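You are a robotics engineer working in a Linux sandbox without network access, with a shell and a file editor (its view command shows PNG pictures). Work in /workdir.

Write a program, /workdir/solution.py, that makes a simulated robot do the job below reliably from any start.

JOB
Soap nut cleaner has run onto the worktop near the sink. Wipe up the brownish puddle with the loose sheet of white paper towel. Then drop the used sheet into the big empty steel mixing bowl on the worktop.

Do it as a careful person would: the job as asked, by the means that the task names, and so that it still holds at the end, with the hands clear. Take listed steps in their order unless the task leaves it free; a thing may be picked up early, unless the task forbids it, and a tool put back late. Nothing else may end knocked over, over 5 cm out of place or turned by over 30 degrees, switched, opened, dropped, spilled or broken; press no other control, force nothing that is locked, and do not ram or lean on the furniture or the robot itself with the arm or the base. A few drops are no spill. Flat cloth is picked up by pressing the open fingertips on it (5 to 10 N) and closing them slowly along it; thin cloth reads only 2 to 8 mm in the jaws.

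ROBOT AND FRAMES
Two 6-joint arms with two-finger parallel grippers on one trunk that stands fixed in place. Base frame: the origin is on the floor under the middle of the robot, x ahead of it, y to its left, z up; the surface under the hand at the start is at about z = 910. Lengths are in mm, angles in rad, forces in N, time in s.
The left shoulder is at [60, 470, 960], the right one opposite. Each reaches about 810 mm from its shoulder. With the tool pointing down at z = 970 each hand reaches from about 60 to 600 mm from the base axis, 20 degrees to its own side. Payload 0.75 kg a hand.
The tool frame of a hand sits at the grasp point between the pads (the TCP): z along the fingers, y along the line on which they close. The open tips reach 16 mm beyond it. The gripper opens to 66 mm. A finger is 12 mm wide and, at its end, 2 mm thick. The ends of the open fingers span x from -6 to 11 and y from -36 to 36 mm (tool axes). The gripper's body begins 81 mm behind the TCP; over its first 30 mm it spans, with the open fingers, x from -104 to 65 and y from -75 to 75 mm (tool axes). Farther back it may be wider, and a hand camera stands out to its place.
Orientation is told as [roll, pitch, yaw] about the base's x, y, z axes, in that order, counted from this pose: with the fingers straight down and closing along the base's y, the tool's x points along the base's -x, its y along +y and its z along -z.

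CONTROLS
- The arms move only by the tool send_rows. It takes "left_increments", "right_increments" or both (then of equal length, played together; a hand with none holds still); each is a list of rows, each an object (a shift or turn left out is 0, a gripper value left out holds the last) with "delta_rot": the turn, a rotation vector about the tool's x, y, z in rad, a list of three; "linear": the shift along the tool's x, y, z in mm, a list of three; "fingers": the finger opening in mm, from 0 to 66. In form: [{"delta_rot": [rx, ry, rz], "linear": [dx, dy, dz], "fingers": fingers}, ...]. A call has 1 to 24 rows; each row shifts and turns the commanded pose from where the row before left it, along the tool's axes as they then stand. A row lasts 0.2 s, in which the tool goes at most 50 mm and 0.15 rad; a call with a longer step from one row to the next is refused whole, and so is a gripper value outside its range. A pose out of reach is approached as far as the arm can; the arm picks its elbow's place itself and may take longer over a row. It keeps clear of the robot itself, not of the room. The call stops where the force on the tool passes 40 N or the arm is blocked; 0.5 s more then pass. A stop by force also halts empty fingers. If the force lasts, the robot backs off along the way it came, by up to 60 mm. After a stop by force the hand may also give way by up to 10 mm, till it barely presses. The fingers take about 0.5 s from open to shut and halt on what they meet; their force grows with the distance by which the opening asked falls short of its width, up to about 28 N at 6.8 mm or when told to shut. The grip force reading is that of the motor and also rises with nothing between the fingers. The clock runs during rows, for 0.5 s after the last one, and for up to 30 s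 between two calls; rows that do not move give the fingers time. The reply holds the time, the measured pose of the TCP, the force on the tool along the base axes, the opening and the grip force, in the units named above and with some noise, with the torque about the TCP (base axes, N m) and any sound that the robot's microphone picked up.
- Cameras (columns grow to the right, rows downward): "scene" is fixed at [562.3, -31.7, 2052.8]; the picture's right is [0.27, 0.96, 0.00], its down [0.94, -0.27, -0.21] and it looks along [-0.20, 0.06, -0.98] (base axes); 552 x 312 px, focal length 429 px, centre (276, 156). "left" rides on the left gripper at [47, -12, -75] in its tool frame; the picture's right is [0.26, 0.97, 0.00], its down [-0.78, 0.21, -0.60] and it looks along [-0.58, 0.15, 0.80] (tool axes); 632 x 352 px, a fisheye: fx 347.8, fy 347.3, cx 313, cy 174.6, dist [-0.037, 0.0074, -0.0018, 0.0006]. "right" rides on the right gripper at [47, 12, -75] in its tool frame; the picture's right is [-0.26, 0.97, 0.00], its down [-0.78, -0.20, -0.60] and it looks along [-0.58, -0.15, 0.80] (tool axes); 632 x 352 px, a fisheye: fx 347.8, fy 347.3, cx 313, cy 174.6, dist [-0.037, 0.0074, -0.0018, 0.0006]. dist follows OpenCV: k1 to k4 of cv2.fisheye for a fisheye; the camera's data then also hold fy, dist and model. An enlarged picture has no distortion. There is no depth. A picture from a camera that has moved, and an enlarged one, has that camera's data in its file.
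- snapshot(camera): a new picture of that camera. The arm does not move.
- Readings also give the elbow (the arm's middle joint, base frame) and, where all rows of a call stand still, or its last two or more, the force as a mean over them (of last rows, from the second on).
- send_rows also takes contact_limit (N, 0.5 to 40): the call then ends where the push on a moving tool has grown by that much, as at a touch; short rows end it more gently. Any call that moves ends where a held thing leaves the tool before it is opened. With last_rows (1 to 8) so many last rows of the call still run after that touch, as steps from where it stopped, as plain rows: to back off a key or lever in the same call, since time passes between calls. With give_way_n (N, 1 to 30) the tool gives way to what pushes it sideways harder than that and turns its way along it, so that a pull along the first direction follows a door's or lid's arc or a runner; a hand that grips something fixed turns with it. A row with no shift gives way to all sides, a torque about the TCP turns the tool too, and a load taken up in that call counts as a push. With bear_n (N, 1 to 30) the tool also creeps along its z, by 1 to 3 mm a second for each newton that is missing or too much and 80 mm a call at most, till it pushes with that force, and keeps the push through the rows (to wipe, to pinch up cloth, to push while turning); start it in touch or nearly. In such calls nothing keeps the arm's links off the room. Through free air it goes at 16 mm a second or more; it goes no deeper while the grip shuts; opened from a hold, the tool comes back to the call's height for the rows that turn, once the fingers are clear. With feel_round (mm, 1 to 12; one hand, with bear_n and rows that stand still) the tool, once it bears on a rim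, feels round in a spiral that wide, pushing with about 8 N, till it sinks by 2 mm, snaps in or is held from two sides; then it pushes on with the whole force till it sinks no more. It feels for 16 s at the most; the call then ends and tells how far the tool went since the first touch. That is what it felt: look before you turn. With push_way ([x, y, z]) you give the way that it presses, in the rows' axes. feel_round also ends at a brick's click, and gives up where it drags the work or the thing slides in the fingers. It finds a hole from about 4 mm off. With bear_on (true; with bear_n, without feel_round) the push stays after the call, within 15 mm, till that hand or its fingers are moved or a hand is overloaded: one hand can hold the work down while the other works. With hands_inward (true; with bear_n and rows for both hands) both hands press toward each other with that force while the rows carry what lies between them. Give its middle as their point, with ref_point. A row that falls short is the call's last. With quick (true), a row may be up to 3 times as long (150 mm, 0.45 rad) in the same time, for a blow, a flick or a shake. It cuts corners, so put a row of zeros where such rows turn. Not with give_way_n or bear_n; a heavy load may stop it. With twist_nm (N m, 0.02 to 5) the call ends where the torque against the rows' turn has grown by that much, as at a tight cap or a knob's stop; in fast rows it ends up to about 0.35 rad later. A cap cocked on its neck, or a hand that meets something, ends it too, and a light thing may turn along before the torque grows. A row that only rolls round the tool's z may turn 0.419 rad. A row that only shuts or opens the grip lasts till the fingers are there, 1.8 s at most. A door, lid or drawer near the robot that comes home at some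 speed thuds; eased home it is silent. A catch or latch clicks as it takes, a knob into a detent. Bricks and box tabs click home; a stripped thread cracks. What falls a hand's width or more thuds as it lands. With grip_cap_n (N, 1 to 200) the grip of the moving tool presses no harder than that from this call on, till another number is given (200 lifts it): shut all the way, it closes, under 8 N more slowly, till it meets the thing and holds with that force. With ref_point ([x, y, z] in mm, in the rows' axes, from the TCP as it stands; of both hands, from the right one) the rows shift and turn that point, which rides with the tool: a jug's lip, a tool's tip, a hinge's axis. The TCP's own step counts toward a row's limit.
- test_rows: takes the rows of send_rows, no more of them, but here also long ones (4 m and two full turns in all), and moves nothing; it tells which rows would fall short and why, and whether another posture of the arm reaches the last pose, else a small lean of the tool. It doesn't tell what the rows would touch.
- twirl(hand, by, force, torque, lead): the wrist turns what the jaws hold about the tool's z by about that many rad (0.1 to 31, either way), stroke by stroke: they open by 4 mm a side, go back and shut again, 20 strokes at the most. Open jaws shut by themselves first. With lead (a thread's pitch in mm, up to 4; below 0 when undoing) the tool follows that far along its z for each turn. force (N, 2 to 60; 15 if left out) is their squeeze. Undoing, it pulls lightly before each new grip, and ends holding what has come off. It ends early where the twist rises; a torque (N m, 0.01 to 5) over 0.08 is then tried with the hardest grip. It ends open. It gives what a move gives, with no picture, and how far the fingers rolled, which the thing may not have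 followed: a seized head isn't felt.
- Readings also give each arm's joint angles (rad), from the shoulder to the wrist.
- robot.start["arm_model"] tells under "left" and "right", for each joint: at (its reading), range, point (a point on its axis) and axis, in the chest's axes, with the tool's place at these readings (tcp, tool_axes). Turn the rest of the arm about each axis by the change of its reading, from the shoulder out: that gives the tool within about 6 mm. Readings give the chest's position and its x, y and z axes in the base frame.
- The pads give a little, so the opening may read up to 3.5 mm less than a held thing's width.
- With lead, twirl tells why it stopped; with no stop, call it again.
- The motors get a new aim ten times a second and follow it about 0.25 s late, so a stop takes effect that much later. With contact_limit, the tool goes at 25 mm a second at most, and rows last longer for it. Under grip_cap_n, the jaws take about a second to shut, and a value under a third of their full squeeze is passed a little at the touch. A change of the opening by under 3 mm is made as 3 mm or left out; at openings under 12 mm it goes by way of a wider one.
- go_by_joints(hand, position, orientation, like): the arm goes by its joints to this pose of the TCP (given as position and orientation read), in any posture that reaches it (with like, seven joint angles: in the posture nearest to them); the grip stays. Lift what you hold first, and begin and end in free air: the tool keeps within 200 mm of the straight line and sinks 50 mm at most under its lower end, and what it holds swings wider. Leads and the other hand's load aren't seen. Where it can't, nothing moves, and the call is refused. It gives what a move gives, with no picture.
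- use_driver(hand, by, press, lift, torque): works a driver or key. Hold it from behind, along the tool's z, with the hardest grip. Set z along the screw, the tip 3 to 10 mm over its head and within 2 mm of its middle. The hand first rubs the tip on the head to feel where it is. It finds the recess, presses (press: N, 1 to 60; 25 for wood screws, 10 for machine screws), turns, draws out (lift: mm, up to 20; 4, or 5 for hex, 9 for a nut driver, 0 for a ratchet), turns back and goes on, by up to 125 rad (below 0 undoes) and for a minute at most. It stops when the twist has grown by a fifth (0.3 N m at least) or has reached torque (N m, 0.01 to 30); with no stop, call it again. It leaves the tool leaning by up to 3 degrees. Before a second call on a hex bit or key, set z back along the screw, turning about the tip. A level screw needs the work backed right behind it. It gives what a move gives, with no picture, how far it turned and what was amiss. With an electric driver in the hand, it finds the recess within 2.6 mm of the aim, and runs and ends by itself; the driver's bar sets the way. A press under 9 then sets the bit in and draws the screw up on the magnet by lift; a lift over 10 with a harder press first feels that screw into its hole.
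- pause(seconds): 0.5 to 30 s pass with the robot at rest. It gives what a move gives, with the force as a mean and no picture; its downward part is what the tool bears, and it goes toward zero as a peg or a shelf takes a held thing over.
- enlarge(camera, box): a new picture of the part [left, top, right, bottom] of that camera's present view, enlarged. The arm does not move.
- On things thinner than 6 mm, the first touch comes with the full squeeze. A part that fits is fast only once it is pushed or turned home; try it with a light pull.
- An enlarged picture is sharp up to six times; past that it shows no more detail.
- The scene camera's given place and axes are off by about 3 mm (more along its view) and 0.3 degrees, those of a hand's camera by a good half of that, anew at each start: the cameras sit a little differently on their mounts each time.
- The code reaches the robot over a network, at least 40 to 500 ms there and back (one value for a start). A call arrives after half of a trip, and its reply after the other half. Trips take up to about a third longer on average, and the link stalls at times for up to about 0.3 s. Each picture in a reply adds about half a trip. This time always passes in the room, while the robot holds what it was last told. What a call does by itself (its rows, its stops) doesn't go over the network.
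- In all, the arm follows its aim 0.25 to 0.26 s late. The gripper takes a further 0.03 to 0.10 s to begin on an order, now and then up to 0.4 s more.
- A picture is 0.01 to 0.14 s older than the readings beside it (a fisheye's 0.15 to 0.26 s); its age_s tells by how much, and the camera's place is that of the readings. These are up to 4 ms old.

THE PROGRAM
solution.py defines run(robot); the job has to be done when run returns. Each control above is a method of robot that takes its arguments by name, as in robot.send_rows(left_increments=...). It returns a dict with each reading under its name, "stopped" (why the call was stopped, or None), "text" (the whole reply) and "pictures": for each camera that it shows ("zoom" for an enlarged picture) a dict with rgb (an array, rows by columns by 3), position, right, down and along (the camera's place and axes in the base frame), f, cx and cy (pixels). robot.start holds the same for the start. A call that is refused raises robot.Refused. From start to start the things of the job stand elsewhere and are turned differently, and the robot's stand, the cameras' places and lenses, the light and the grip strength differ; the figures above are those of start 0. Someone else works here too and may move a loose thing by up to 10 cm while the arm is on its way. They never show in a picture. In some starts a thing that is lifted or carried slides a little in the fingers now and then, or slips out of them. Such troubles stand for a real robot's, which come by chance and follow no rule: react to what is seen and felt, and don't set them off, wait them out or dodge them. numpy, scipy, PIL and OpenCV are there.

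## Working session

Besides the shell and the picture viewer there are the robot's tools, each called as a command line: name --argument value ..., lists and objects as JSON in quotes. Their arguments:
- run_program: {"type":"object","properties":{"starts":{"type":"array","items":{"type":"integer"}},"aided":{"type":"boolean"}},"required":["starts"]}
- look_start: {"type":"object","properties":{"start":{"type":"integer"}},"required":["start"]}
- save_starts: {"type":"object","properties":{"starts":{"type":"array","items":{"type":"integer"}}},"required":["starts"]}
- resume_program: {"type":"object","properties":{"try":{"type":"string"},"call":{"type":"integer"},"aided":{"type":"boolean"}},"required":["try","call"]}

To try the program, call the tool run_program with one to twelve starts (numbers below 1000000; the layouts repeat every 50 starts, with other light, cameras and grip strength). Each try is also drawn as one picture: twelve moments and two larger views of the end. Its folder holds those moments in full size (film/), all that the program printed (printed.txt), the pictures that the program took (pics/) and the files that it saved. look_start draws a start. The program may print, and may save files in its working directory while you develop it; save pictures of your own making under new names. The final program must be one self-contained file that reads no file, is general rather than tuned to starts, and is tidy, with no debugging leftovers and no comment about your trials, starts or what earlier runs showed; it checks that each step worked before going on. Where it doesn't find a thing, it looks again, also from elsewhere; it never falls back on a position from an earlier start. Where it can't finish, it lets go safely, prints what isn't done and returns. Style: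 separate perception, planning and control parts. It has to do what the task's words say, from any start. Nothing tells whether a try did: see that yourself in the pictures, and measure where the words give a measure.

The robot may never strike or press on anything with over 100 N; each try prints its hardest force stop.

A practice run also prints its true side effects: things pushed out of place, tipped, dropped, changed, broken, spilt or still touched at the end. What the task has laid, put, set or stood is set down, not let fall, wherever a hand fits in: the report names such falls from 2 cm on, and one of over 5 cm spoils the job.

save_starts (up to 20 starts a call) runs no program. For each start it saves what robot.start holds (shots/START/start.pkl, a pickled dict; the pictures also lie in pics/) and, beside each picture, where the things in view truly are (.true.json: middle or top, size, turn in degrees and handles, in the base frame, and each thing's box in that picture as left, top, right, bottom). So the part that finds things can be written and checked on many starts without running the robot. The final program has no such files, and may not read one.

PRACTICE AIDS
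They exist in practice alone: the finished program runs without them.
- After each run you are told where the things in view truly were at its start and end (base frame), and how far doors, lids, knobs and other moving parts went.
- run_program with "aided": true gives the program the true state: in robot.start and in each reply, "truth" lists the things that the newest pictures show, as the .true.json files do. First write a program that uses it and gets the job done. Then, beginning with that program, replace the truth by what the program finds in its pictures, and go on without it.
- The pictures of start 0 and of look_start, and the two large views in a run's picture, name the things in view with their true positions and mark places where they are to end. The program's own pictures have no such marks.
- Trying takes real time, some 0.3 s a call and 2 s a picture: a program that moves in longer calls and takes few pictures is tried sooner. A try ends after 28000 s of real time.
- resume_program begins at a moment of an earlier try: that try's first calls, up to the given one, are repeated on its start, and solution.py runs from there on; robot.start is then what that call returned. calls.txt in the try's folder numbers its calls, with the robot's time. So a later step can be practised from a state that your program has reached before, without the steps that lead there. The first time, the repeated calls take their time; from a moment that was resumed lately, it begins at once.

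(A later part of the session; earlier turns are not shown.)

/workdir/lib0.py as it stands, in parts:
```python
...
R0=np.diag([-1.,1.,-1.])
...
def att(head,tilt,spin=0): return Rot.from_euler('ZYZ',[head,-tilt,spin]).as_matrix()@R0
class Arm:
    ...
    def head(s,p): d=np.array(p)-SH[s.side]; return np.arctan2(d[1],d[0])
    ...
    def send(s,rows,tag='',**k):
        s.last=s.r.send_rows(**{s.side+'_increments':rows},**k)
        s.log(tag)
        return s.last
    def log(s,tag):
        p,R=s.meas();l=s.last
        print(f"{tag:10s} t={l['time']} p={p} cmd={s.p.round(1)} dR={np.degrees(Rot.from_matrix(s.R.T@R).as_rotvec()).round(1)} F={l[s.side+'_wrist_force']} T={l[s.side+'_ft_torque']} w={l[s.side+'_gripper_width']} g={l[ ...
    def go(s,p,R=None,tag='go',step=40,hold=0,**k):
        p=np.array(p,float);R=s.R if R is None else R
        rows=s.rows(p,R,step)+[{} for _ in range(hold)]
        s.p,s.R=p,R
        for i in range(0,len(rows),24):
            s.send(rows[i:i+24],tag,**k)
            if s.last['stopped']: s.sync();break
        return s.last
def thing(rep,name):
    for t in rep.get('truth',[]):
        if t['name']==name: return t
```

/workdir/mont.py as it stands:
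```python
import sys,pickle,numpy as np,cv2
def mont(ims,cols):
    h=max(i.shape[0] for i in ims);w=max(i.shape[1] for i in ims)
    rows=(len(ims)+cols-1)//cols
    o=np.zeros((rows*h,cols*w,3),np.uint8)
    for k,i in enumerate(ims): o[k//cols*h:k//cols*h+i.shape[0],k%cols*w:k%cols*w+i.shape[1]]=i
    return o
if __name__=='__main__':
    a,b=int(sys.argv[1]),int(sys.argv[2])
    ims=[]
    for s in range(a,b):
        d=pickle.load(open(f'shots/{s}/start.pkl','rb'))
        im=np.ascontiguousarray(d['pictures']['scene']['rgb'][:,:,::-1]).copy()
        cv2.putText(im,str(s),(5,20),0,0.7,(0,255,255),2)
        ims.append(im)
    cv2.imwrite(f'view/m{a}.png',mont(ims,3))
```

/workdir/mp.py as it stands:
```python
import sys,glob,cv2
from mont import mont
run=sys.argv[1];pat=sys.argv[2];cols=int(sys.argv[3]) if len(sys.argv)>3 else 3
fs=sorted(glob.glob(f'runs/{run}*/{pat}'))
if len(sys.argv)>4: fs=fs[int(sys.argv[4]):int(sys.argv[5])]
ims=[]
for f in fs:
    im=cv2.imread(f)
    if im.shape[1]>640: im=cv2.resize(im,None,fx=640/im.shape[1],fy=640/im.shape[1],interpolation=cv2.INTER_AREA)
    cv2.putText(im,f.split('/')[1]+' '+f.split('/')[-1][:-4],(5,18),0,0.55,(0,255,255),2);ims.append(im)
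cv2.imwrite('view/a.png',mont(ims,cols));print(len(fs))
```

resume_program --try "runs/002_start0" --call 22 --aided true

```text
start 0: the program crashed; ended at 29 s after 2 calls; force stops 0; side effects: paper towel is still touched; picture: runs/003_start0/film.png
truly, at the start (base frame, mm): paper towel middle [655.0, 234.0, 914.0], its own corners [[535.0, 334.0, 910.0], [547.0, 123.0, 914.0], [772.0, 134.0, 911.0], [759.0, 353.0, 910.0]], 96% lying open; steel mixing bowl middle [380.0, -176.0, 972.0], turned 96.0 degrees; whipping disc middle [547.0, -343.0, 942.0], turned to -0.0 degrees (shut 0.0, open 360.0); soap nut middle [591.0, -615.0, 923.0], turned -90.0 degrees; soap nut middle [603.0, -602.0, 923.0], turned -90.0 degrees; soap nut middle [611.0, -623.0, 923.0], turned -90.0 degrees; blender foot middle [624.0, -343.0, 941.0], turned -90.0 degrees; soap nut middle [601.0, -641.0, 922.0], turned -90.0 degrees; soap nut middle [625.0, -600.0, 923.0], turned -90.0 degrees; soap nut dish middle [630.0, -610.0, 925.0], turned -90.0 degrees; soap nut middle [636.0, -613.0, 923.0], turned -90.0 degrees; soap nut middle [653.0, -591.0, 923.0], turned -90.0 degrees; soap nut middle [626.0, -648.0, 922.0], turned -90.0 degrees; soap nut middle [641.0, -634.0, 923.0], turned -90.0 degrees
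truly, at the end (base frame, mm): paper towel middle [391.0, 252.0, 1023.0], its own corners [[309.0, 338.0, 1009.0], [310.0, 234.0, 977.0], [416.0, 189.0, 938.0], [488.0, 254.0, 956.0]], 31% lying open; steel mixing bowl middle [380.0, -176.0, 972.0], turned 96.0 degrees; whipping disc middle [547.0, -343.0, 942.0], turned to -0.0 degrees (shut 0.0, open 360.0); soap nut middle [591.0, -615.0, 923.0], turned -90.0 degrees; soap nut middle [603.0, -602.0, 923.0], turned -90.0 degrees; soap nut middle [611.0, -623.0, 923.0], turned -90.0 degrees; blender foot middle [624.0, -343.0, 941.0], turned -90.0 degrees; soap nut middle [601.0, -641.0, 922.0], turned -90.0 degrees; soap nut middle [625.0, -600.0, 923.0], turned -90.0 degrees; soap nut dish middle [630.0, -610.0, 925.0], turned -90.0 degrees; soap nut middle [636.0, -613.0, 923.0], turned -90.0 degrees; soap nut middle [653.0, -591.0, 923.0], turned -90.0 degrees; soap nut middle [626.0, -648.0, 922.0], turned -90.0 degrees; soap nut middle [641.0, -634.0, 923.0], turned -90.0 degrees
truly, parts that move: whipping disc turns from 0 (shut) to 360 (open) degrees: -0 at the start, -0 to -0 on the way, -0 at the end; spray bottle trigger turns from 0 (shut) to 20 (open) degrees: -0 at the start, -0 to -0 on the way, -0 at the end; top drawer slides from 0 (shut) to 635 (open) mm: 0 at the start, 0 to 0 on the way, 0 at the end; second drawer slides from 0 (shut) to 635 (open) mm: 0 at the start, 0 to 0 on the way, 0 at the end
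joints     t=29.2 p=[ 388.8  256.6 1087.5] cmd=[ 385.  260. 1100.] dR=[ 0.4  2.  -0.1] F=[13.2, -8.3, 6.0] T=[0.03, -0.06, 0.07] w=1.8 g=16.4 stop=None pics=[]
Traceback (most recent call last):
  File "solution.py", line 14, in run
    zoom(robot)
    ~~~~^^^^^^^
  File "solution.py", line 7, in zoom
    r=robot.enlarge(camera='scene',box=[250,130,380,215]);print({k:v for k,v in r['pictures']['zoom'].items() if k!='rgb'},r['pictures']['zoom']['rgb'].shape,r['time']);print(thing(r,'paper towel'))
                                                                                                                                                              ~^^^^^^^^
KeyError: 'time'
```

```bash
cd /workdir; sed -i "s/,r\['time'\]);print(thing/,list(r));print(thing/" solution.py
```

```text
(no output)
```

resume_program --try "runs/002_start0" --call 22 --aided true

```text
start 0: the program ran to its end; ended at 69 s after 27 calls; force stops 0; side effects: paper towel is still touched; picture: runs/004_start0/film.png
truly, at the start (base frame, mm): paper towel middle [655.0, 234.0, 914.0], its own corners [[535.0, 334.0, 910.0], [547.0, 123.0, 914.0], [772.0, 134.0, 911.0], [759.0, 353.0, 910.0]], 96% lying open; steel mixing bowl middle [380.0, -176.0, 972.0], turned 96.0 degrees; whipping disc middle [547.0, -343.0, 942.0], turned to -0.0 degrees (shut 0.0, open 360.0); soap nut middle [591.0, -615.0, 923.0], turned -90.0 degrees; soap nut middle [603.0, -602.0, 923.0], turned -90.0 degrees; soap nut middle [611.0, -623.0, 923.0], turned -90.0 degrees; blender foot middle [624.0, -343.0, 941.0], turned -90.0 degrees; soap nut middle [601.0, -641.0, 922.0], turned -90.0 degrees; soap nut middle [625.0, -600.0, 923.0], turned -90.0 degrees; soap nut dish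 middle [630.0, -610.0, 925.0], turned -90.0 degrees; soap nut middle [636.0, -613.0, 923.0], turned -90.0 degrees; soap nut middle [653.0, -591.0, 923.0], turned -90.0 degrees; soap nut middle [626.0, -648.0, 922.0], turned -90.0 degrees; soap nut middle [641.0, -634.0, 923.0], turned -90.0 degrees
truly, at the end (base frame, mm): paper towel middle [396.0, 254.0, 1035.0], its own corners [[385.0, 333.0, 999.0], [356.0, 260.0, 1001.0], [415.0, 206.0, 967.0], [458.0, 257.0, 985.0]], 21% lying open; steel mixing bowl middle [380.0, -176.0, 972.0], turned 96.0 degrees; whipping disc middle [547.0, -343.0, 942.0], turned to -0.0 degrees (shut 0.0, open 360.0); soap nut middle [591.0, -615.0, 923.0], turned -90.0 degrees; soap nut middle [603.0, -602.0, 923.0], turned -90.0 degrees; soap nut middle [611.0, -623.0, 923.0], turned -90.0 degrees; blender foot middle [624.0, -343.0, 941.0], turned -90.0 degrees; soap nut middle [601.0, -641.0, 922.0], turned -90.0 degrees; soap nut middle [625.0, -600.0, 923.0], turned -90.0 degrees; soap nut dish middle [630.0, -610.0, 925.0], turned -90.0 degrees; soap nut middle [636.0, -613.0, 923.0], turned -90.0 degrees; soap nut middle [653.0, -591.0, 923.0], turned -90.0 degrees; soap nut middle [626.0, -648.0, 922.0], turned -90.0 degrees; soap nut middle [641.0, -634.0, 923.0], turned -90.0 degrees
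truly, parts that move: whipping disc turns from 0 (shut) to 360 (open) degrees: -0 at the start, -0 to -0 on the way, -0 at the end; top drawer slides from 0 (shut) to 635 (open) mm: 0 at the start, 0 to 0 on the way, 0 at the end; second drawer slides from 0 (shut) to 635 (open) mm: 0 at the start, 0 to 0 on the way, 0 at the end
624, 0.    ]), 'down': array([ 0.9408, -0.2654, -0.2107]), 'along': array([-0.2028,  0.0572, -0.9776]), 'f': 1573.2, 'cx': 132.8, 'cy': 95.4, 'age_s': 0.12} (312, 552, 3) ['stopped', 'text', '3.67 times; it has an f, cx and cy of its own', 'truth', 'pictures']
{'name': 'paper towel', 'centre': [392.0, 249.0, 1032.0], 'corners': [[493.0, 229.0, 1038.0], [355.0, 340.0, 1031.0], [316.0, 243.0, 984.0], [407.0, 174.0, 978.0]], 'top_z': 1075.0, 'own_corners': [[369.0, 340.0, 995.0], [316.0, 243.0, 984.0], [407.0, 174.0, 978.0], [466.0, 231.0, 968.0]], 'lies_open': 0.26}
go         t=50.9 p=[ 383.4  102.1 1073.7] cmd=[ 385.  100. 1080.] dR=[ 0.1  1.  -0.1] F=[-13.2, 14.0, -10.4] T=[-0.33, -0.15, -0.02] w=1.8 g=15.9 stop=None pics=[]
go         t=53.0 p=[385.4 100.2 939.8] cmd=[385. 100. 940.] dR=[-0.1  0.4 -0.2] F=[1.6, -2.1, 7.1] T=[0.25, 0.18, 0.06] w=1.8 g=15.7 stop=None pics=[]
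bear       t=55.6 p=[386.3  99.4 929.3] cmd=[385. 100. 940.] dR=[-0.2 -0.2 -0.1] F=[-3.4, 3.6, 6.7] T=[-0.23, -0.23, 0.03] w=1.8 g=16.1 stop=None pics=[]
wipe       t=58.6 p=[391.   54.4 929. ] cmd=[385. 100. 940.] dR=[-0.7 -1.3 -0.3] F=[17.2, -11.8, 15.3] T=[0.22, 0.18, 0.0] w=1.8 g=14.9 stop=None pics=[]
wipe       t=61.8 p=[368.5 126.3 929.7] cmd=[385. 100. 940.] dR=[ 0.4 -0.4  0.2] F=[-13.1, 8.5, 6.2] T=[-0.18, -0.22, -0.03] w=1.8 g=15.5 stop=None pics=[]
wipe       t=64.6 p=[395.4 100.  929.3] cmd=[385. 100. 940.] dR=[-1.  -1.7 -0.1] F=[14.6, -11.7, 15.9] T=[0.35, 0.1, -0.01] w=1.8 g=15.9 stop=None pics=[]
go         t=67.0 p=[ 386.2   99.6 1052.4] cmd=[ 385.  100. 1080.] dR=[-0.1  3.2  0. ] F=[-0.2, -0.1, -9.5] T=[-0.2, -0.24, -0.04] w=1.8 g=16.4 stop=None pics=[]
joints     t=68.2 p=[ 389.8  256.5 1087.5] cmd=[ 385.  260. 1100.] dR=[ 0.2  1.7 -0.1] F=[13.4, -8.0, 5.4] T=[-0.03, -0.28, 0.04] w=1.8 g=15.4 stop=None pics=[]
{'position': array([ 562.3,  -31.7, 2052.8]), 'right': array([0.2715, 0.9624, 0.    ]), 'down': array([ 0.9408, -0.2654, -0.2107]), 'along': array([-0.2028,  0.0572, -0.9776]), 'f': 1573.2, 'cx': 132.8, 'cy': 95.4, 'age_s': 0.137} (312, 552, 3) ['stopped', 'text', '3.67 times; it has an f, cx and cy of its own', 'truth', 'pictures']
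{'name': 'paper towel', 'centre': [393.0, 250.0, 1035.0], 'corners': [[481.0, 225.0, 1024.0], [371.0, 334.0, 1027.0], [329.0, 231.0, 1057.0], [438.0, 184.0, 1024.0]], 'top_z': 1075.0, 'own_corners': [[387.0, 327.0, 994.0], [350.0, 257.0, 1005.0], [399.0, 193.0, 972.0], [438.0, 234.0, 974.0]], 'lies_open': 0.21}
every row is in reach
```

```bash
cd /workdir; cut -c1-250 runs/004_start0/printed.txt | head -14; python3 mp.py 004 'pics/*.png' 3
```

```text
joints     t=29.2 p=[ 389.1  256.9 1088.1] cmd=[ 385.  260. 1100.] dR=[0.4 1.9 0. ] F=[13.2, -8.2, 5.9] T=[0.01, -0.1, 0.07] w=1.8 g=16.4 stop=None pics=[]
{'position': array([ 562.3,  -31.7, 2052.8]), 'right': array([0.2715, 0.9624, 0.    ]), 'down': array([ 0.9408, -0.2654, -0.2107]), 'along': array([-0.2028,  0.0572, -0.9776]), 'f': 1573.2, 'cx': 132.8, 'cy': 95.4, 'age_s': 0.116} (312, 552, 3) ['sto
{'name': 'paper towel', 'centre': [394.0, 255.0, 1024.0], 'corners': [[506.0, 249.0, 1028.0], [305.0, 332.0, 1007.0], [325.0, 213.0, 1035.0], [472.0, 211.0, 991.0]], 'top_z': 1076.0, 'own_corners': [[305.0, 332.0, 1007.0], [316.0, 233.0, 974.0], [423
go         t=31.4 p=[ 384.2  102.6 1072.7] cmd=[ 385.  100. 1080.] dR=[0.1 1.  0.1] F=[-12.4, 14.3, -10.0] T=[-0.31, -0.13, -0.02] w=1.8 g=15.9 stop=None pics=[]
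go         t=33.5 p=[385.3 101.1 940.1] cmd=[385. 100. 940.] dR=[0.  0.5 0. ] F=[2.7, -1.9, 6.1] T=[0.22, 0.2, 0.01] w=1.8 g=16.3 stop=None pics=[]
bear       t=36.1 p=[386.  100.1 929.2] cmd=[385. 100. 940.] dR=[-0.1 -0.2 -0.1] F=[0.4, -0.4, 10.3] T=[-0.22, -0.08, 0.03] w=1.8 g=16.1 stop=None pics=[]
wipe       t=39.1 p=[389.3  54.4 928.8] cmd=[385. 100. 940.] dR=[-0.7 -1.2 -0.3] F=[16.4, -12.7, 15.3] T=[0.23, 0.25, 0.04] w=1.8 g=16.0 stop=None pics=[]
wipe       t=42.3 p=[368.2 126.7 929.6] cmd=[385. 100. 940.] dR=[ 0.3 -0.4  0.1] F=[-13.7, 9.1, 5.1] T=[-0.18, -0.24, -0.01] w=1.8 g=15.7 stop=None pics=[]
wipe       t=45.1 p=[394.3 100.4 929.3] cmd=[385. 100. 940.] dR=[-0.9 -1.6 -0.2] F=[13.6, -9.4, 16.9] T=[0.34, 0.16, 0.04] w=1.8 g=15.8 stop=None pics=[]
go         t=47.5 p=[ 384.8   99.4 1053.5] cmd=[ 385.  100. 1080.] dR=[-0.1  3.   0.2] F=[-0.3, 0.8, -9.2] T=[-0.17, -0.26, 0.02] w=1.8 g=16.0 stop=None pics=[]
joints     t=48.7 p=[ 389.8  256.1 1088. ] cmd=[ 385.  260. 1100.] dR=[ 0.2  1.7 -0.2] F=[13.0, -8.5, 5.9] T=[-0.08, -0.3, 0.08] w=1.8 g=15.6 stop=None pics=[]
{'position': array([ 562.3,  -31.7, 2052.8]), 'right': array([0.2715, 0.9624, 0.    ]), 'down': array([ 0.9408, -0.2654, -0.2107]), 'along': array([-0.2028,  0.0572, -0.9776]), 'f': 1573.2, 'cx': 132.8, 'cy': 95.4, 'age_s': 0.12} (312, 552, 3) ['stop
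{'name': 'paper towel', 'centre': [392.0, 249.0, 1032.0], 'corners': [[493.0, 229.0, 1038.0], [355.0, 340.0, 1031.0], [316.0, 243.0, 984.0], [407.0, 174.0, 978.0]], 'top_z': 1075.0, 'own_corners': [[369.0, 340.0, 995.0], [316.0, 243.0, 984.0], [407.0
go         t=50.9 p=[ 383.4  102.1 1073.7] cmd=[ 385.  100. 1080.] dR=[ 0.1  1.  -0.1] F=[-13.2, 14.0, -10.4] T=[-0.33, -0.15, -0.02] w=1.8 g=15.9 stop=None pics=[]
9
```

View /workdir/view/a.png

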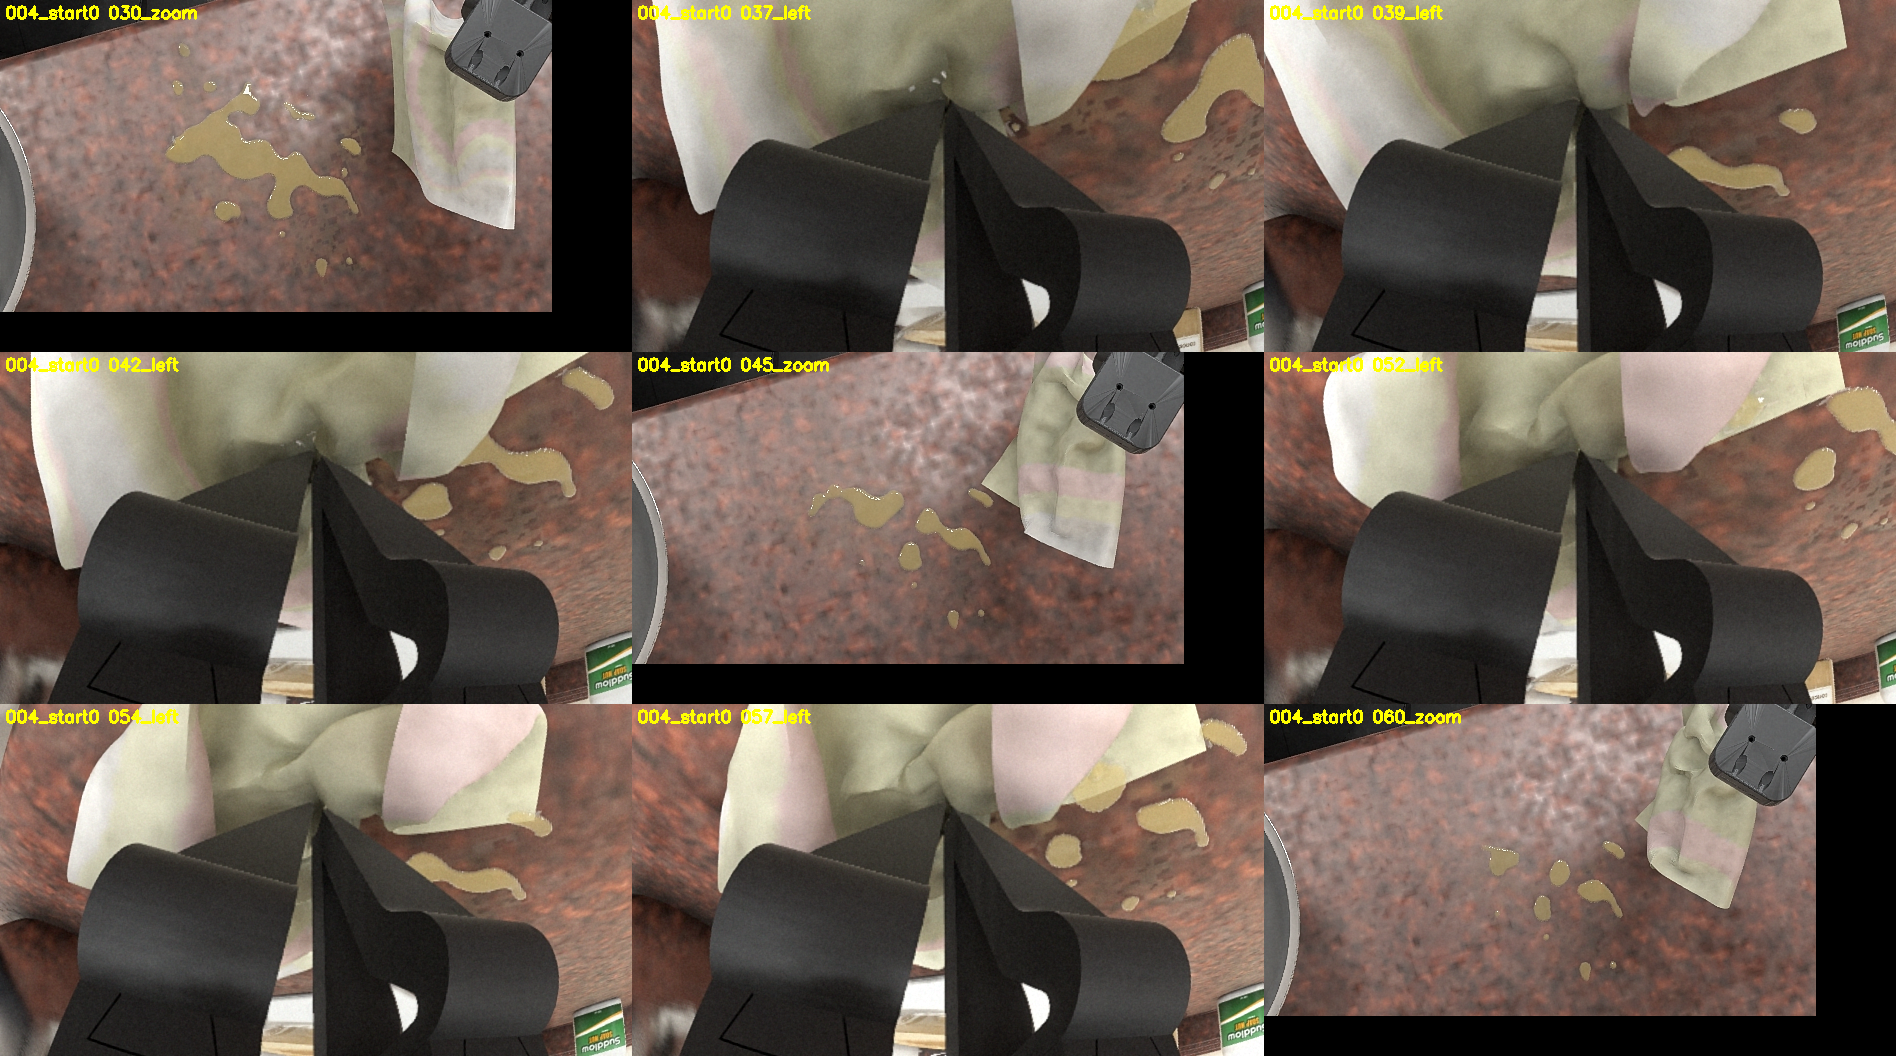

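```bash
cd /workdir; cat > solution.py <<'E'
import sys; sys.path.insert(0,'/workdir')
from lib0 import *
def ori(R): return Rot.from_matrix(R@R0.T).as_euler('xyz').tolist()
def joints(a,p,R):
    a.last=a.r.go_by_joints(hand=a.side,position=list(map(float,p)),orientation=ori(R),like=a.last[a.side+'_joint angles']);a.p=np.array(p,float);a.R=R;a.log('joints')
def zoom(robot):
    r=robot.enlarge(camera='scene',box=[240,130,390,215]);print(thing(r,'paper towel'))
def run(robot):
    a=Arm(robot,'left')
    pu=np.array([385,90,0.])
    R=att(a.head(pu),np.radians(20));a.R=R
    down=(R.T@[0,0,-1]).tolist()
    zoom(robot)
    for k in range(3):
        robot.pause(seconds=8)
        zoom(robot);robot.snapshot(camera='left')
    a.p[2]=915
    a.go([385,90,1090],R,step=15)
    joints(a,[385,280,1100],R)
    zoom(robot)
    a.go([385,90,1080],R,step=25)
    a.go([385,90,940],R,step=20)
    a.send([{}]*8,'bear',bear_n=5,push_way=down)
    zoom(robot)
    def path(pts,step=8):
        rows=[];q=np.array([385.,90.])
        for p in pts:
            d=np.array(p)-q;n=int(np.ceil(np.linalg.norm(d)/step));q=np.array(p,float)
            rows+=[{'linear':(R.T@np.r_[d/n,0]).tolist()}]*n
        return rows
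    rows=path([(385,30),(425,30),(425,170),(385,170),(385,30),(345,30),(345,170),(385,170),(385,90)])
    for i in range(0,len(rows),24):
        a.send(rows[i:i+24],'wipe',bear_n=5,push_way=down)
        zoom(robot)
    a.p[2]=920
    a.go([385,90,1080],R,step=20)
    joints(a,[385,280,1100],R)
    zoom(robot)
E
```

```text
(no output)
```

resume_program --try "runs/002_start0" --call 19 --aided true

```text
start 0: the program ran to its end; ended at 89 s after 28 calls; force stops 0; side effects: paper towel is still touched; picture: runs/005_start0/film.png
truly, at the start (base frame, mm): paper towel middle [655.0, 234.0, 914.0], its own corners [[535.0, 334.0, 910.0], [547.0, 123.0, 914.0], [772.0, 134.0, 911.0], [759.0, 353.0, 910.0]], 96% lying open; steel mixing bowl middle [380.0, -176.0, 972.0], turned 96.0 degrees; whipping disc middle [547.0, -343.0, 942.0], turned to -0.0 degrees (shut 0.0, open 360.0); soap nut middle [591.0, -615.0, 923.0], turned -90.0 degrees; soap nut middle [603.0, -602.0, 923.0], turned -90.0 degrees; soap nut middle [611.0, -623.0, 923.0], turned -90.0 degrees; blender foot middle [624.0, -343.0, 941.0], turned -90.0 degrees; soap nut middle [601.0, -641.0, 922.0], turned -90.0 degrees; soap nut middle [625.0, -600.0, 923.0], turned -90.0 degrees; soap nut dish middle [630.0, -610.0, 925.0], turned -90.0 degrees; soap nut middle [636.0, -613.0, 923.0], turned -90.0 degrees; soap nut middle [653.0, -591.0, 923.0], turned -90.0 degrees; soap nut middle [626.0, -648.0, 922.0], turned -90.0 degrees; soap nut middle [641.0, -634.0, 923.0], turned -90.0 degrees
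truly, at the end (base frame, mm): paper towel middle [394.0, 276.0, 1031.0], its own corners [[326.0, 347.0, 996.0], [340.0, 285.0, 993.0], [443.0, 246.0, 1008.0], [433.0, 285.0, 1015.0]], 24% lying open; steel mixing bowl middle [380.0, -176.0, 972.0], turned 96.0 degrees; whipping disc middle [547.0, -343.0, 942.0], turned to -0.0 degrees (shut 0.0, open 360.0); soap nut middle [591.0, -615.0, 923.0], turned -90.0 degrees; soap nut middle [603.0, -602.0, 923.0], turned -90.0 degrees; soap nut middle [611.0, -623.0, 923.0], turned -90.0 degrees; blender foot middle [624.0, -343.0, 941.0], turned -90.0 degrees; soap nut middle [601.0, -641.0, 922.0], turned -90.0 degrees; soap nut middle [625.0, -600.0, 923.0], turned -90.0 degrees; soap nut dish middle [630.0, -610.0, 925.0], turned -90.0 degrees; soap nut middle [636.0, -613.0, 923.0], turned -90.0 degrees; soap nut middle [653.0, -591.0, 923.0], turned -90.0 degrees; soap nut middle [626.0, -648.0, 922.0], turned -90.0 degrees; soap nut middle [641.0, -634.0, 923.0], turned -90.0 degrees
truly, parts that move: whipping disc turns from 0 (shut) to 360 (open) degrees: -0 at the start, -0 to -0 on the way, -0 at the end; spray bottle trigger turns from 0 (shut) to 20 (open) degrees: -0 at the start, -0 to -0 on the way, -0 at the end; top drawer slides from 0 (shut) to 635 (open) mm: 0 at the start, 0 to 0 on the way, 0 at the end; second drawer slides from 0 (shut) to 635 (open) mm: 0 at the start, 0 to 0 on the way, 0 at the end
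17.0], [432.0, 90.0, 910.0]], 'lies_open': 0.29}
wipe       t=69.0 p=[423.4 106.5 929.4] cmd=[385.  90. 940.] dR=[ 0.3 -0.7  0.1] F=[12.0, -16.5, 12.7] T=[0.23, 0.2, -0.03] w=1.8 g=15.9 stop=None pics=[]
{'name': 'paper towel', 'centre': [419.0, 96.0, 922.0], 'corners': [[492.0, 124.0, 924.0], [341.0, 166.0, 913.0], [330.0, 90.0, 917.0], [508.0, 63.0, 921.0]], 'top_z': 957.0, 'own_corners': [[341.0, 166.0, 913.0], [336.0, 78.0, 916.0], [479.0, 61.0, 916.0], [469.0, 108.0, 910.0]], 'lies_open': 0.31}
wipe       t=74.6 p=[391.6  82.9 929.1] cmd=[385.  90. 940.] dR=[-0.7 -1.1 -0.4] F=[-9.6, 17.5, 9.5] T=[-0.17, -0.12, 0.02] w=1.8 g=15.6 stop=None pics=[]
{'name': 'paper towel', 'centre': [390.0, 78.0, 921.0], 'corners': [[471.0, 90.0, 933.0], [321.0, 155.0, 910.0], [297.0, 91.0, 925.0], [460.0, 33.0, 918.0]], 'top_z': 948.0, 'own_corners': [[321.0, 155.0, 910.0], [306.0, 84.0, 917.0], [468.0, 56.0, 910.0], [435.0, 96.0, 916.0]], 'lies_open': 0.3}
wipe       t=80.2 p=[344.3 123.2 929.1] cmd=[385.  90. 940.] dR=[ 0.3 -0.8  0. ] F=[7.5, -16.9, 12.4] T=[0.27, 0.12, 0.02] w=1.8 g=15.8 stop=None pics=[]
{'name': 'paper towel', 'centre': [343.0, 111.0, 921.0], 'corners': [[413.0, 142.0, 919.0], [263.0, 179.0, 910.0], [271.0, 70.0, 915.0], [434.0, 75.0, 919.0]], 'top_z': 954.0, 'own_corners': [[263.0, 179.0, 910.0], [263.0, 80.0, 916.0], [409.0, 72.0, 920.0], [390.0, 129.0, 912.0]], 'lies_open': 0.31}
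wipe       t=85.0 p=[391.2  97.3 929.1] cmd=[385.  90. 940.] dR=[-0.7 -1.  -0.4] F=[-8.1, 16.5, 9.8] T=[-0.17, -0.11, 0.0] w=1.8 g=15.9 stop=None pics=[]
{'name': 'paper towel', 'centre': [387.0, 90.0, 921.0], 'corners': [[469.0, 94.0, 932.0], [314.0, 165.0, 910.0], [298.0, 97.0, 923.0], [476.0, 54.0, 916.0]], 'top_z': 951.0, 'own_corners': [[314.0, 165.0, 910.0], [309.0, 92.0, 916.0], [449.0, 74.0, 918.0], [427.0, 116.0, 922.0]], 'lies_open': 0.29}
go         t=87.4 p=[ 386.    90.5 1052.5] cmd=[ 385.   90. 1080.] dR=[-0.   2.9 -0.1] F=[-0.1, 0.2, -9.0] T=[-0.22, -0.19, -0.03] w=1.8 g=15.9 stop=None pics=[]
joints     t=88.7 p=[ 389.   277.3 1088.7] cmd=[ 385.  280. 1100.] dR=[ 0.5  1.9 -0.1] F=[13.2, -9.1, 6.7] T=[0.18, 0.1, 0.04] w=1.8 g=15.6 stop=None pics=[]
{'name': 'paper towel', 'centre': [393.0, 275.0, 1031.0], 'corners': [[475.0, 251.0, 1014.0], [327.0, 348.0, 996.0], [329.0, 311.0, 1002.0], [454.0, 216.0, 998.0]], 'top_z': 1076.0, 'own_corners': [[327.0, 348.0, 996.0], [338.0, 285.0, 994.0], [439.0, 242.0, 1007.0], [432.0, 281.0, 1012.0]], 'lies_open': 0.24}
```

```bash
cd /workdir; cut -c1-250 runs/005_start0/printed.txt | grep -v paper; python3 mp.py 005 'pics/*.png' 3
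```

```text
go         t=55.1 p=[ 386.7   87.7 1090.5] cmd=[ 385.   90. 1090.] dR=[ 0.2  2.2 -0.3] F=[-9.6, 13.2, -10.5] T=[-0.27, -0.15, 0.0] w=1.8 g=15.8 stop=None pics=[]
joints     t=56.6 p=[ 388.4  277.3 1088.1] cmd=[ 385.  280. 1100.] dR=[ 0.5  2.  -0.3] F=[13.8, -8.1, 8.2] T=[0.22, 0.29, 0.02] w=1.8 g=16.0 stop=None pics=[]
go         t=59.0 p=[ 384.5   92.6 1072.8] cmd=[ 385.   90. 1080.] dR=[ 0.1  1.  -0.1] F=[-12.0, 15.5, -10.1] T=[-0.28, -0.11, -0.03] w=1.8 g=15.7 stop=None pics=[]
go         t=61.0 p=[385.9  91.1 939.9] cmd=[385.  90. 940.] dR=[-0.1  0.4 -0.2] F=[3.0, -1.3, 6.5] T=[0.22, 0.24, 0.0] w=1.8 g=15.6 stop=None pics=[]
bear       t=63.2 p=[386.4  90.2 929.2] cmd=[385.  90. 940.] dR=[-0.1 -0.1 -0.2] F=[4.9, -3.4, 13.4] T=[0.39, 0.36, 0.04] w=1.8 g=15.9 stop=None pics=[]
wipe       t=69.0 p=[423.4 106.5 929.4] cmd=[385.  90. 940.] dR=[ 0.3 -0.7  0.1] F=[12.0, -16.5, 12.7] T=[0.23, 0.2, -0.03] w=1.8 g=15.9 stop=None pics=[]
wipe       t=74.6 p=[391.6  82.9 929.1] cmd=[385.  90. 940.] dR=[-0.7 -1.1 -0.4] F=[-9.6, 17.5, 9.5] T=[-0.17, -0.12, 0.02] w=1.8 g=15.6 stop=None pics=[]
wipe       t=80.2 p=[344.3 123.2 929.1] cmd=[385.  90. 940.] dR=[ 0.3 -0.8  0. ] F=[7.5, -16.9, 12.4] T=[0.27, 0.12, 0.02] w=1.8 g=15.8 stop=None pics=[]
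wipe       t=85.0 p=[391.2  97.3 929.1] cmd=[385.  90. 940.] dR=[-0.7 -1.  -0.4] F=[-8.1, 16.5, 9.8] T=[-0.17, -0.11, 0.0] w=1.8 g=15.9 stop=None pics=[]
go         t=87.4 p=[ 386.    90.5 1052.5] cmd=[ 385.   90. 1080.] dR=[-0.   2.9 -0.1] F=[-0.1, 0.2, -9.0] T=[-0.22, -0.19, -0.03] w=1.8 g=15.9 stop=None pics=[]
joints     t=88.7 p=[ 389.   277.3 1088.7] cmd=[ 385.  280. 1100.] dR=[ 0.5  1.9 -0.1] F=[13.2, -9.1, 6.7] T=[0.18, 0.1, 0.04] w=1.8 g=15.6 stop=None pics=[]
14
```

View /workdir/view/a.png

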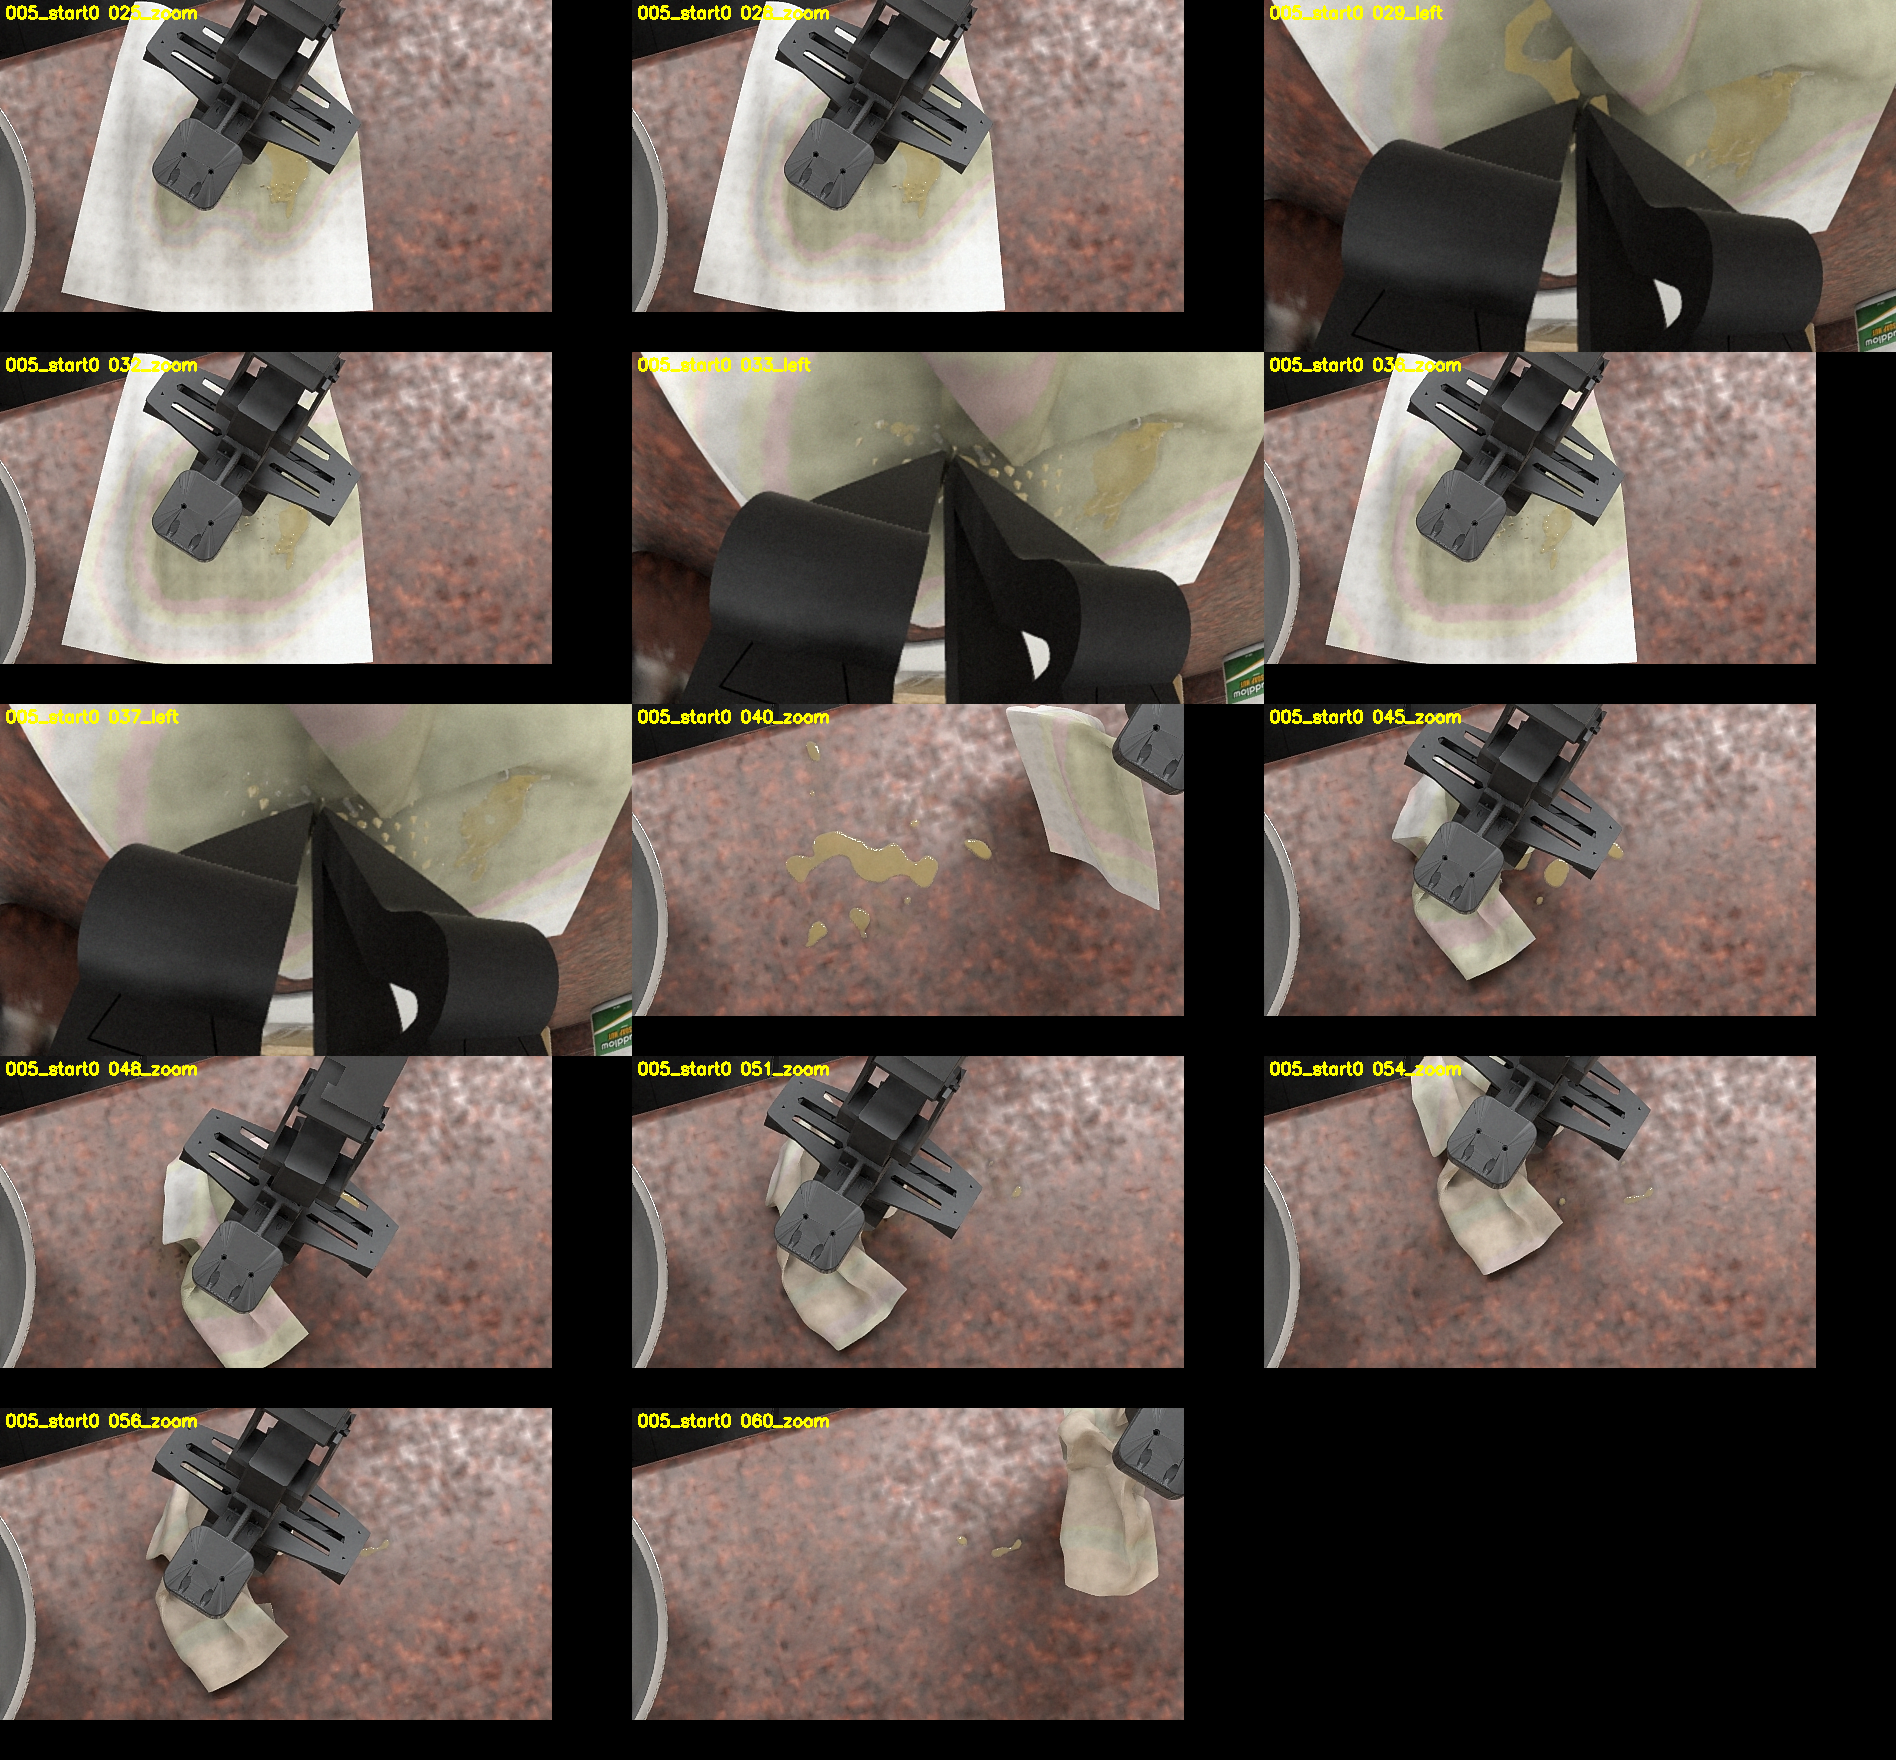

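```bash
cd /workdir; ls . runs; cat runs/005_start0/calls.txt | tail -30; cat runs/005_start0/pics/060_zoom.json
```

```text
.:
__pycache__
kin.py
lib0.py
mont.py
mp.py
pics
rect.py
runs
shots
solution.py
start0
view

runs:
002_start0
003_start0
004_start0
005_start0
18 23.2 s send_rows
19 25.0 s send_rows
20 25.1 s enlarge
21 33.8 s pause
22 34.0 s enlarge
23 34.1 s snapshot
24 42.8 s pause
25 42.9 s enlarge
26 43.1 s snapshot
27 51.8 s pause
28 51.9 s enlarge
29 52.0 s snapshot
30 55.1 s send_rows
31 56.6 s go_by_joints
32 56.7 s enlarge
33 59.0 s send_rows
34 61.0 s send_rows
35 63.2 s send_rows
36 63.5 s enlarge
37 69.0 s send_rows
38 69.2 s enlarge
39 74.6 s send_rows
40 74.8 s enlarge
41 80.2 s send_rows
42 80.3 s enlarge
43 85.0 s send_rows
44 85.1 s enlarge
45 87.4 s send_rows
46 88.7 s go_by_joints
47 88.8 s enlarge
{"position": [562.3, -31.7, 2052.8], "right": [0.2715, 0.9624, 0.0], "down": [0.9408, -0.2654, -0.2107], "along": [-0.2028, 0.0572, -0.9776], "f": 1573.2, "cx": 132.8, "cy": 95.4, "age_s": 0.132}
```

```bash
cd /workdir; python3 - <<'E'
import cv2,numpy as np
a=cv2.imread('runs/005_start0/pics/060_zoom.png');b=cv2.imread('runs/005_start0/pics/040_zoom.png')
cv2.imwrite('view/a.png',cv2.resize(np.vstack([b,a]),None,fx=2,fy=2,interpolation=cv2.INTER_CUBIC))
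E
```

```text
(no output)
```

View /workdir/view/a.png

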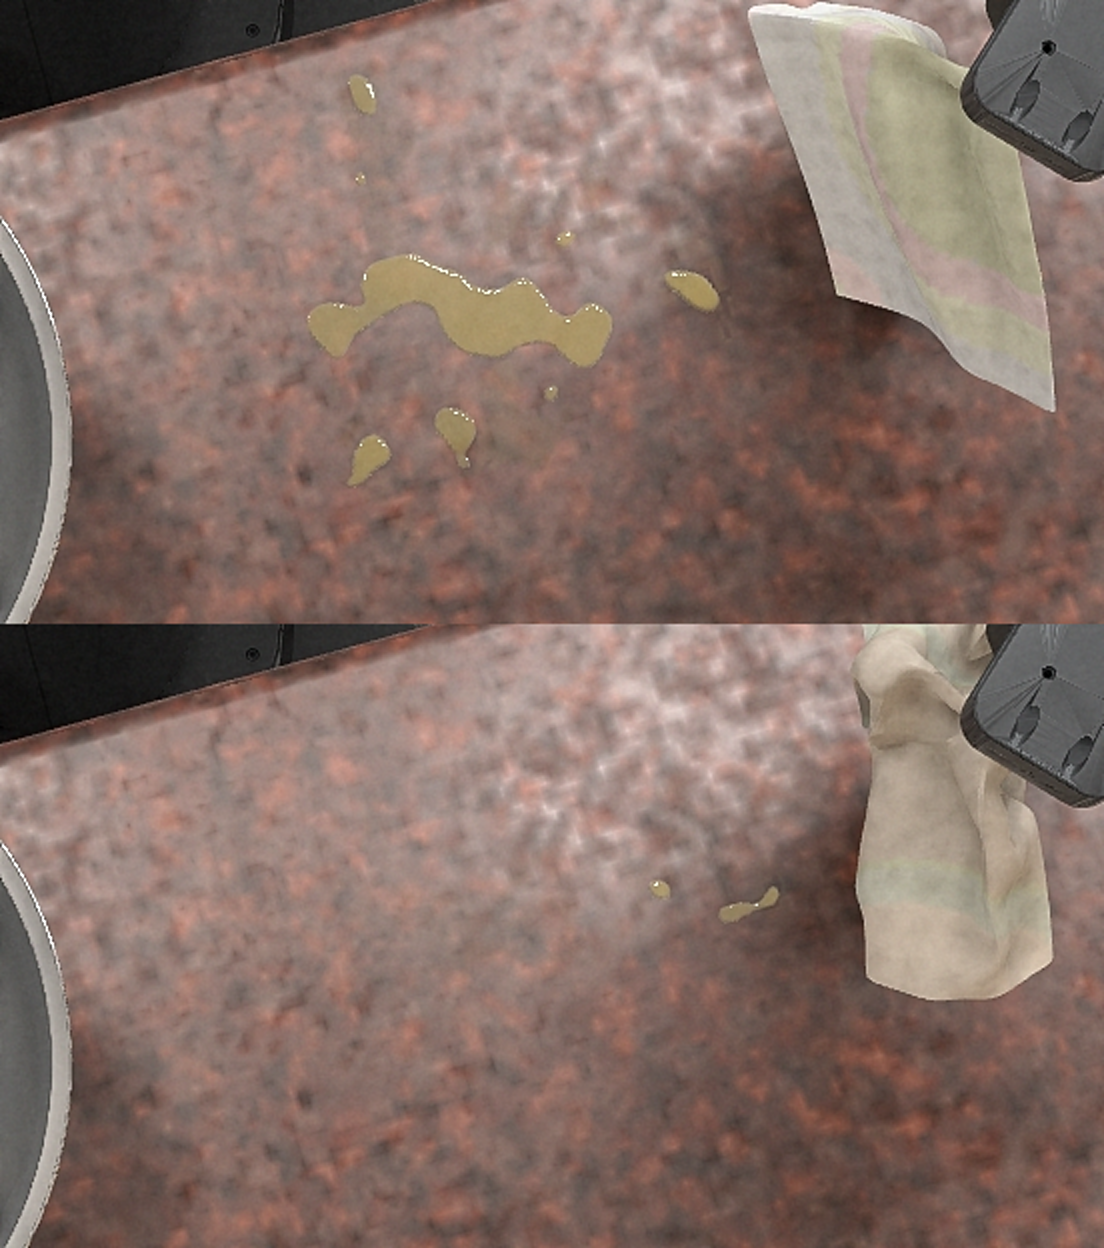

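```bash
cd /workdir; cat > solution.py <<'E'
import sys; sys.path.insert(0,'/workdir')
from lib0 import *
def ori(R): return Rot.from_matrix(R@R0.T).as_euler('xyz').tolist()
def joints(a,p,R):
    a.last=a.r.go_by_joints(hand=a.side,position=list(map(float,p)),orientation=ori(R),like=a.last[a.side+'_joint angles']);a.p=np.array(p,float);a.R=R;a.log('joints')
def zoom(robot,box=[240,130,390,215]):
    r=robot.enlarge(camera='scene',box=box);print(thing(r,'paper towel'))
def run(robot):
    a=Arm(robot,'left')
    pu=np.array([385,90,0.])
    R=att(a.head(pu),np.radians(20));a.R=R;a.p=np.array([385,280,1100.])
    down=(R.T@[0,0,-1]).tolist()
    a.go([385,230,1060],R,step=25)
    a.go([385,230,940],R,step=20)
    a.send([{}]*6,'bear',bear_n=5,push_way=down)
    a.send([{'linear':(R.T@[0,-6,0]).tolist()}]*20,'wipe',bear_n=5,push_way=down)
    a.p=np.array([385,110,925.])
    a.go([385,110,1080],R,step=20)
    joints(a,[385,330,1100],R)
    zoom(robot)
    b=np.array([380,-176,0.]);h=a.head(b);u=np.array([np.cos(h),np.sin(h),0])
    R=att(h,np.radians(68))
    a.go(b-u*230+[0,0,1200],R,step=25)
    robot.snapshot(camera='left');zoom(robot,[120,110,360,260])
    a.go(b-u*15+[0,0,1190],R,step=20)
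    robot.snapshot(camera='left');zoom(robot,[120,110,360,260])
    R=att(h,np.radians(56))
    a.go(b-u*15+[0,0,1080],R,step=15,hold=3)
    robot.snapshot(camera='left');zoom(robot,[120,110,360,260])
    a.send([{'fingers':30},{'fingers':66},{},{},{}],'open')
    robot.snapshot(camera='left');zoom(robot,[120,110,360,260])
    a.go(b-u*60+[0,0,1190],R,step=25)
    robot.snapshot(camera='left')
    a.go([350,300,1190],att(a.head([350,300,0]),np.radians(20)),step=40)
    robot.snapshot(camera='left');zoom(robot,[120,110,360,260])
    a.send([{'fingers':0},{},{},{}],'shut')
    robot.snapshot(camera='left')
    a.send([{}]*3,'shut')
E
```

```text
(no output)
```

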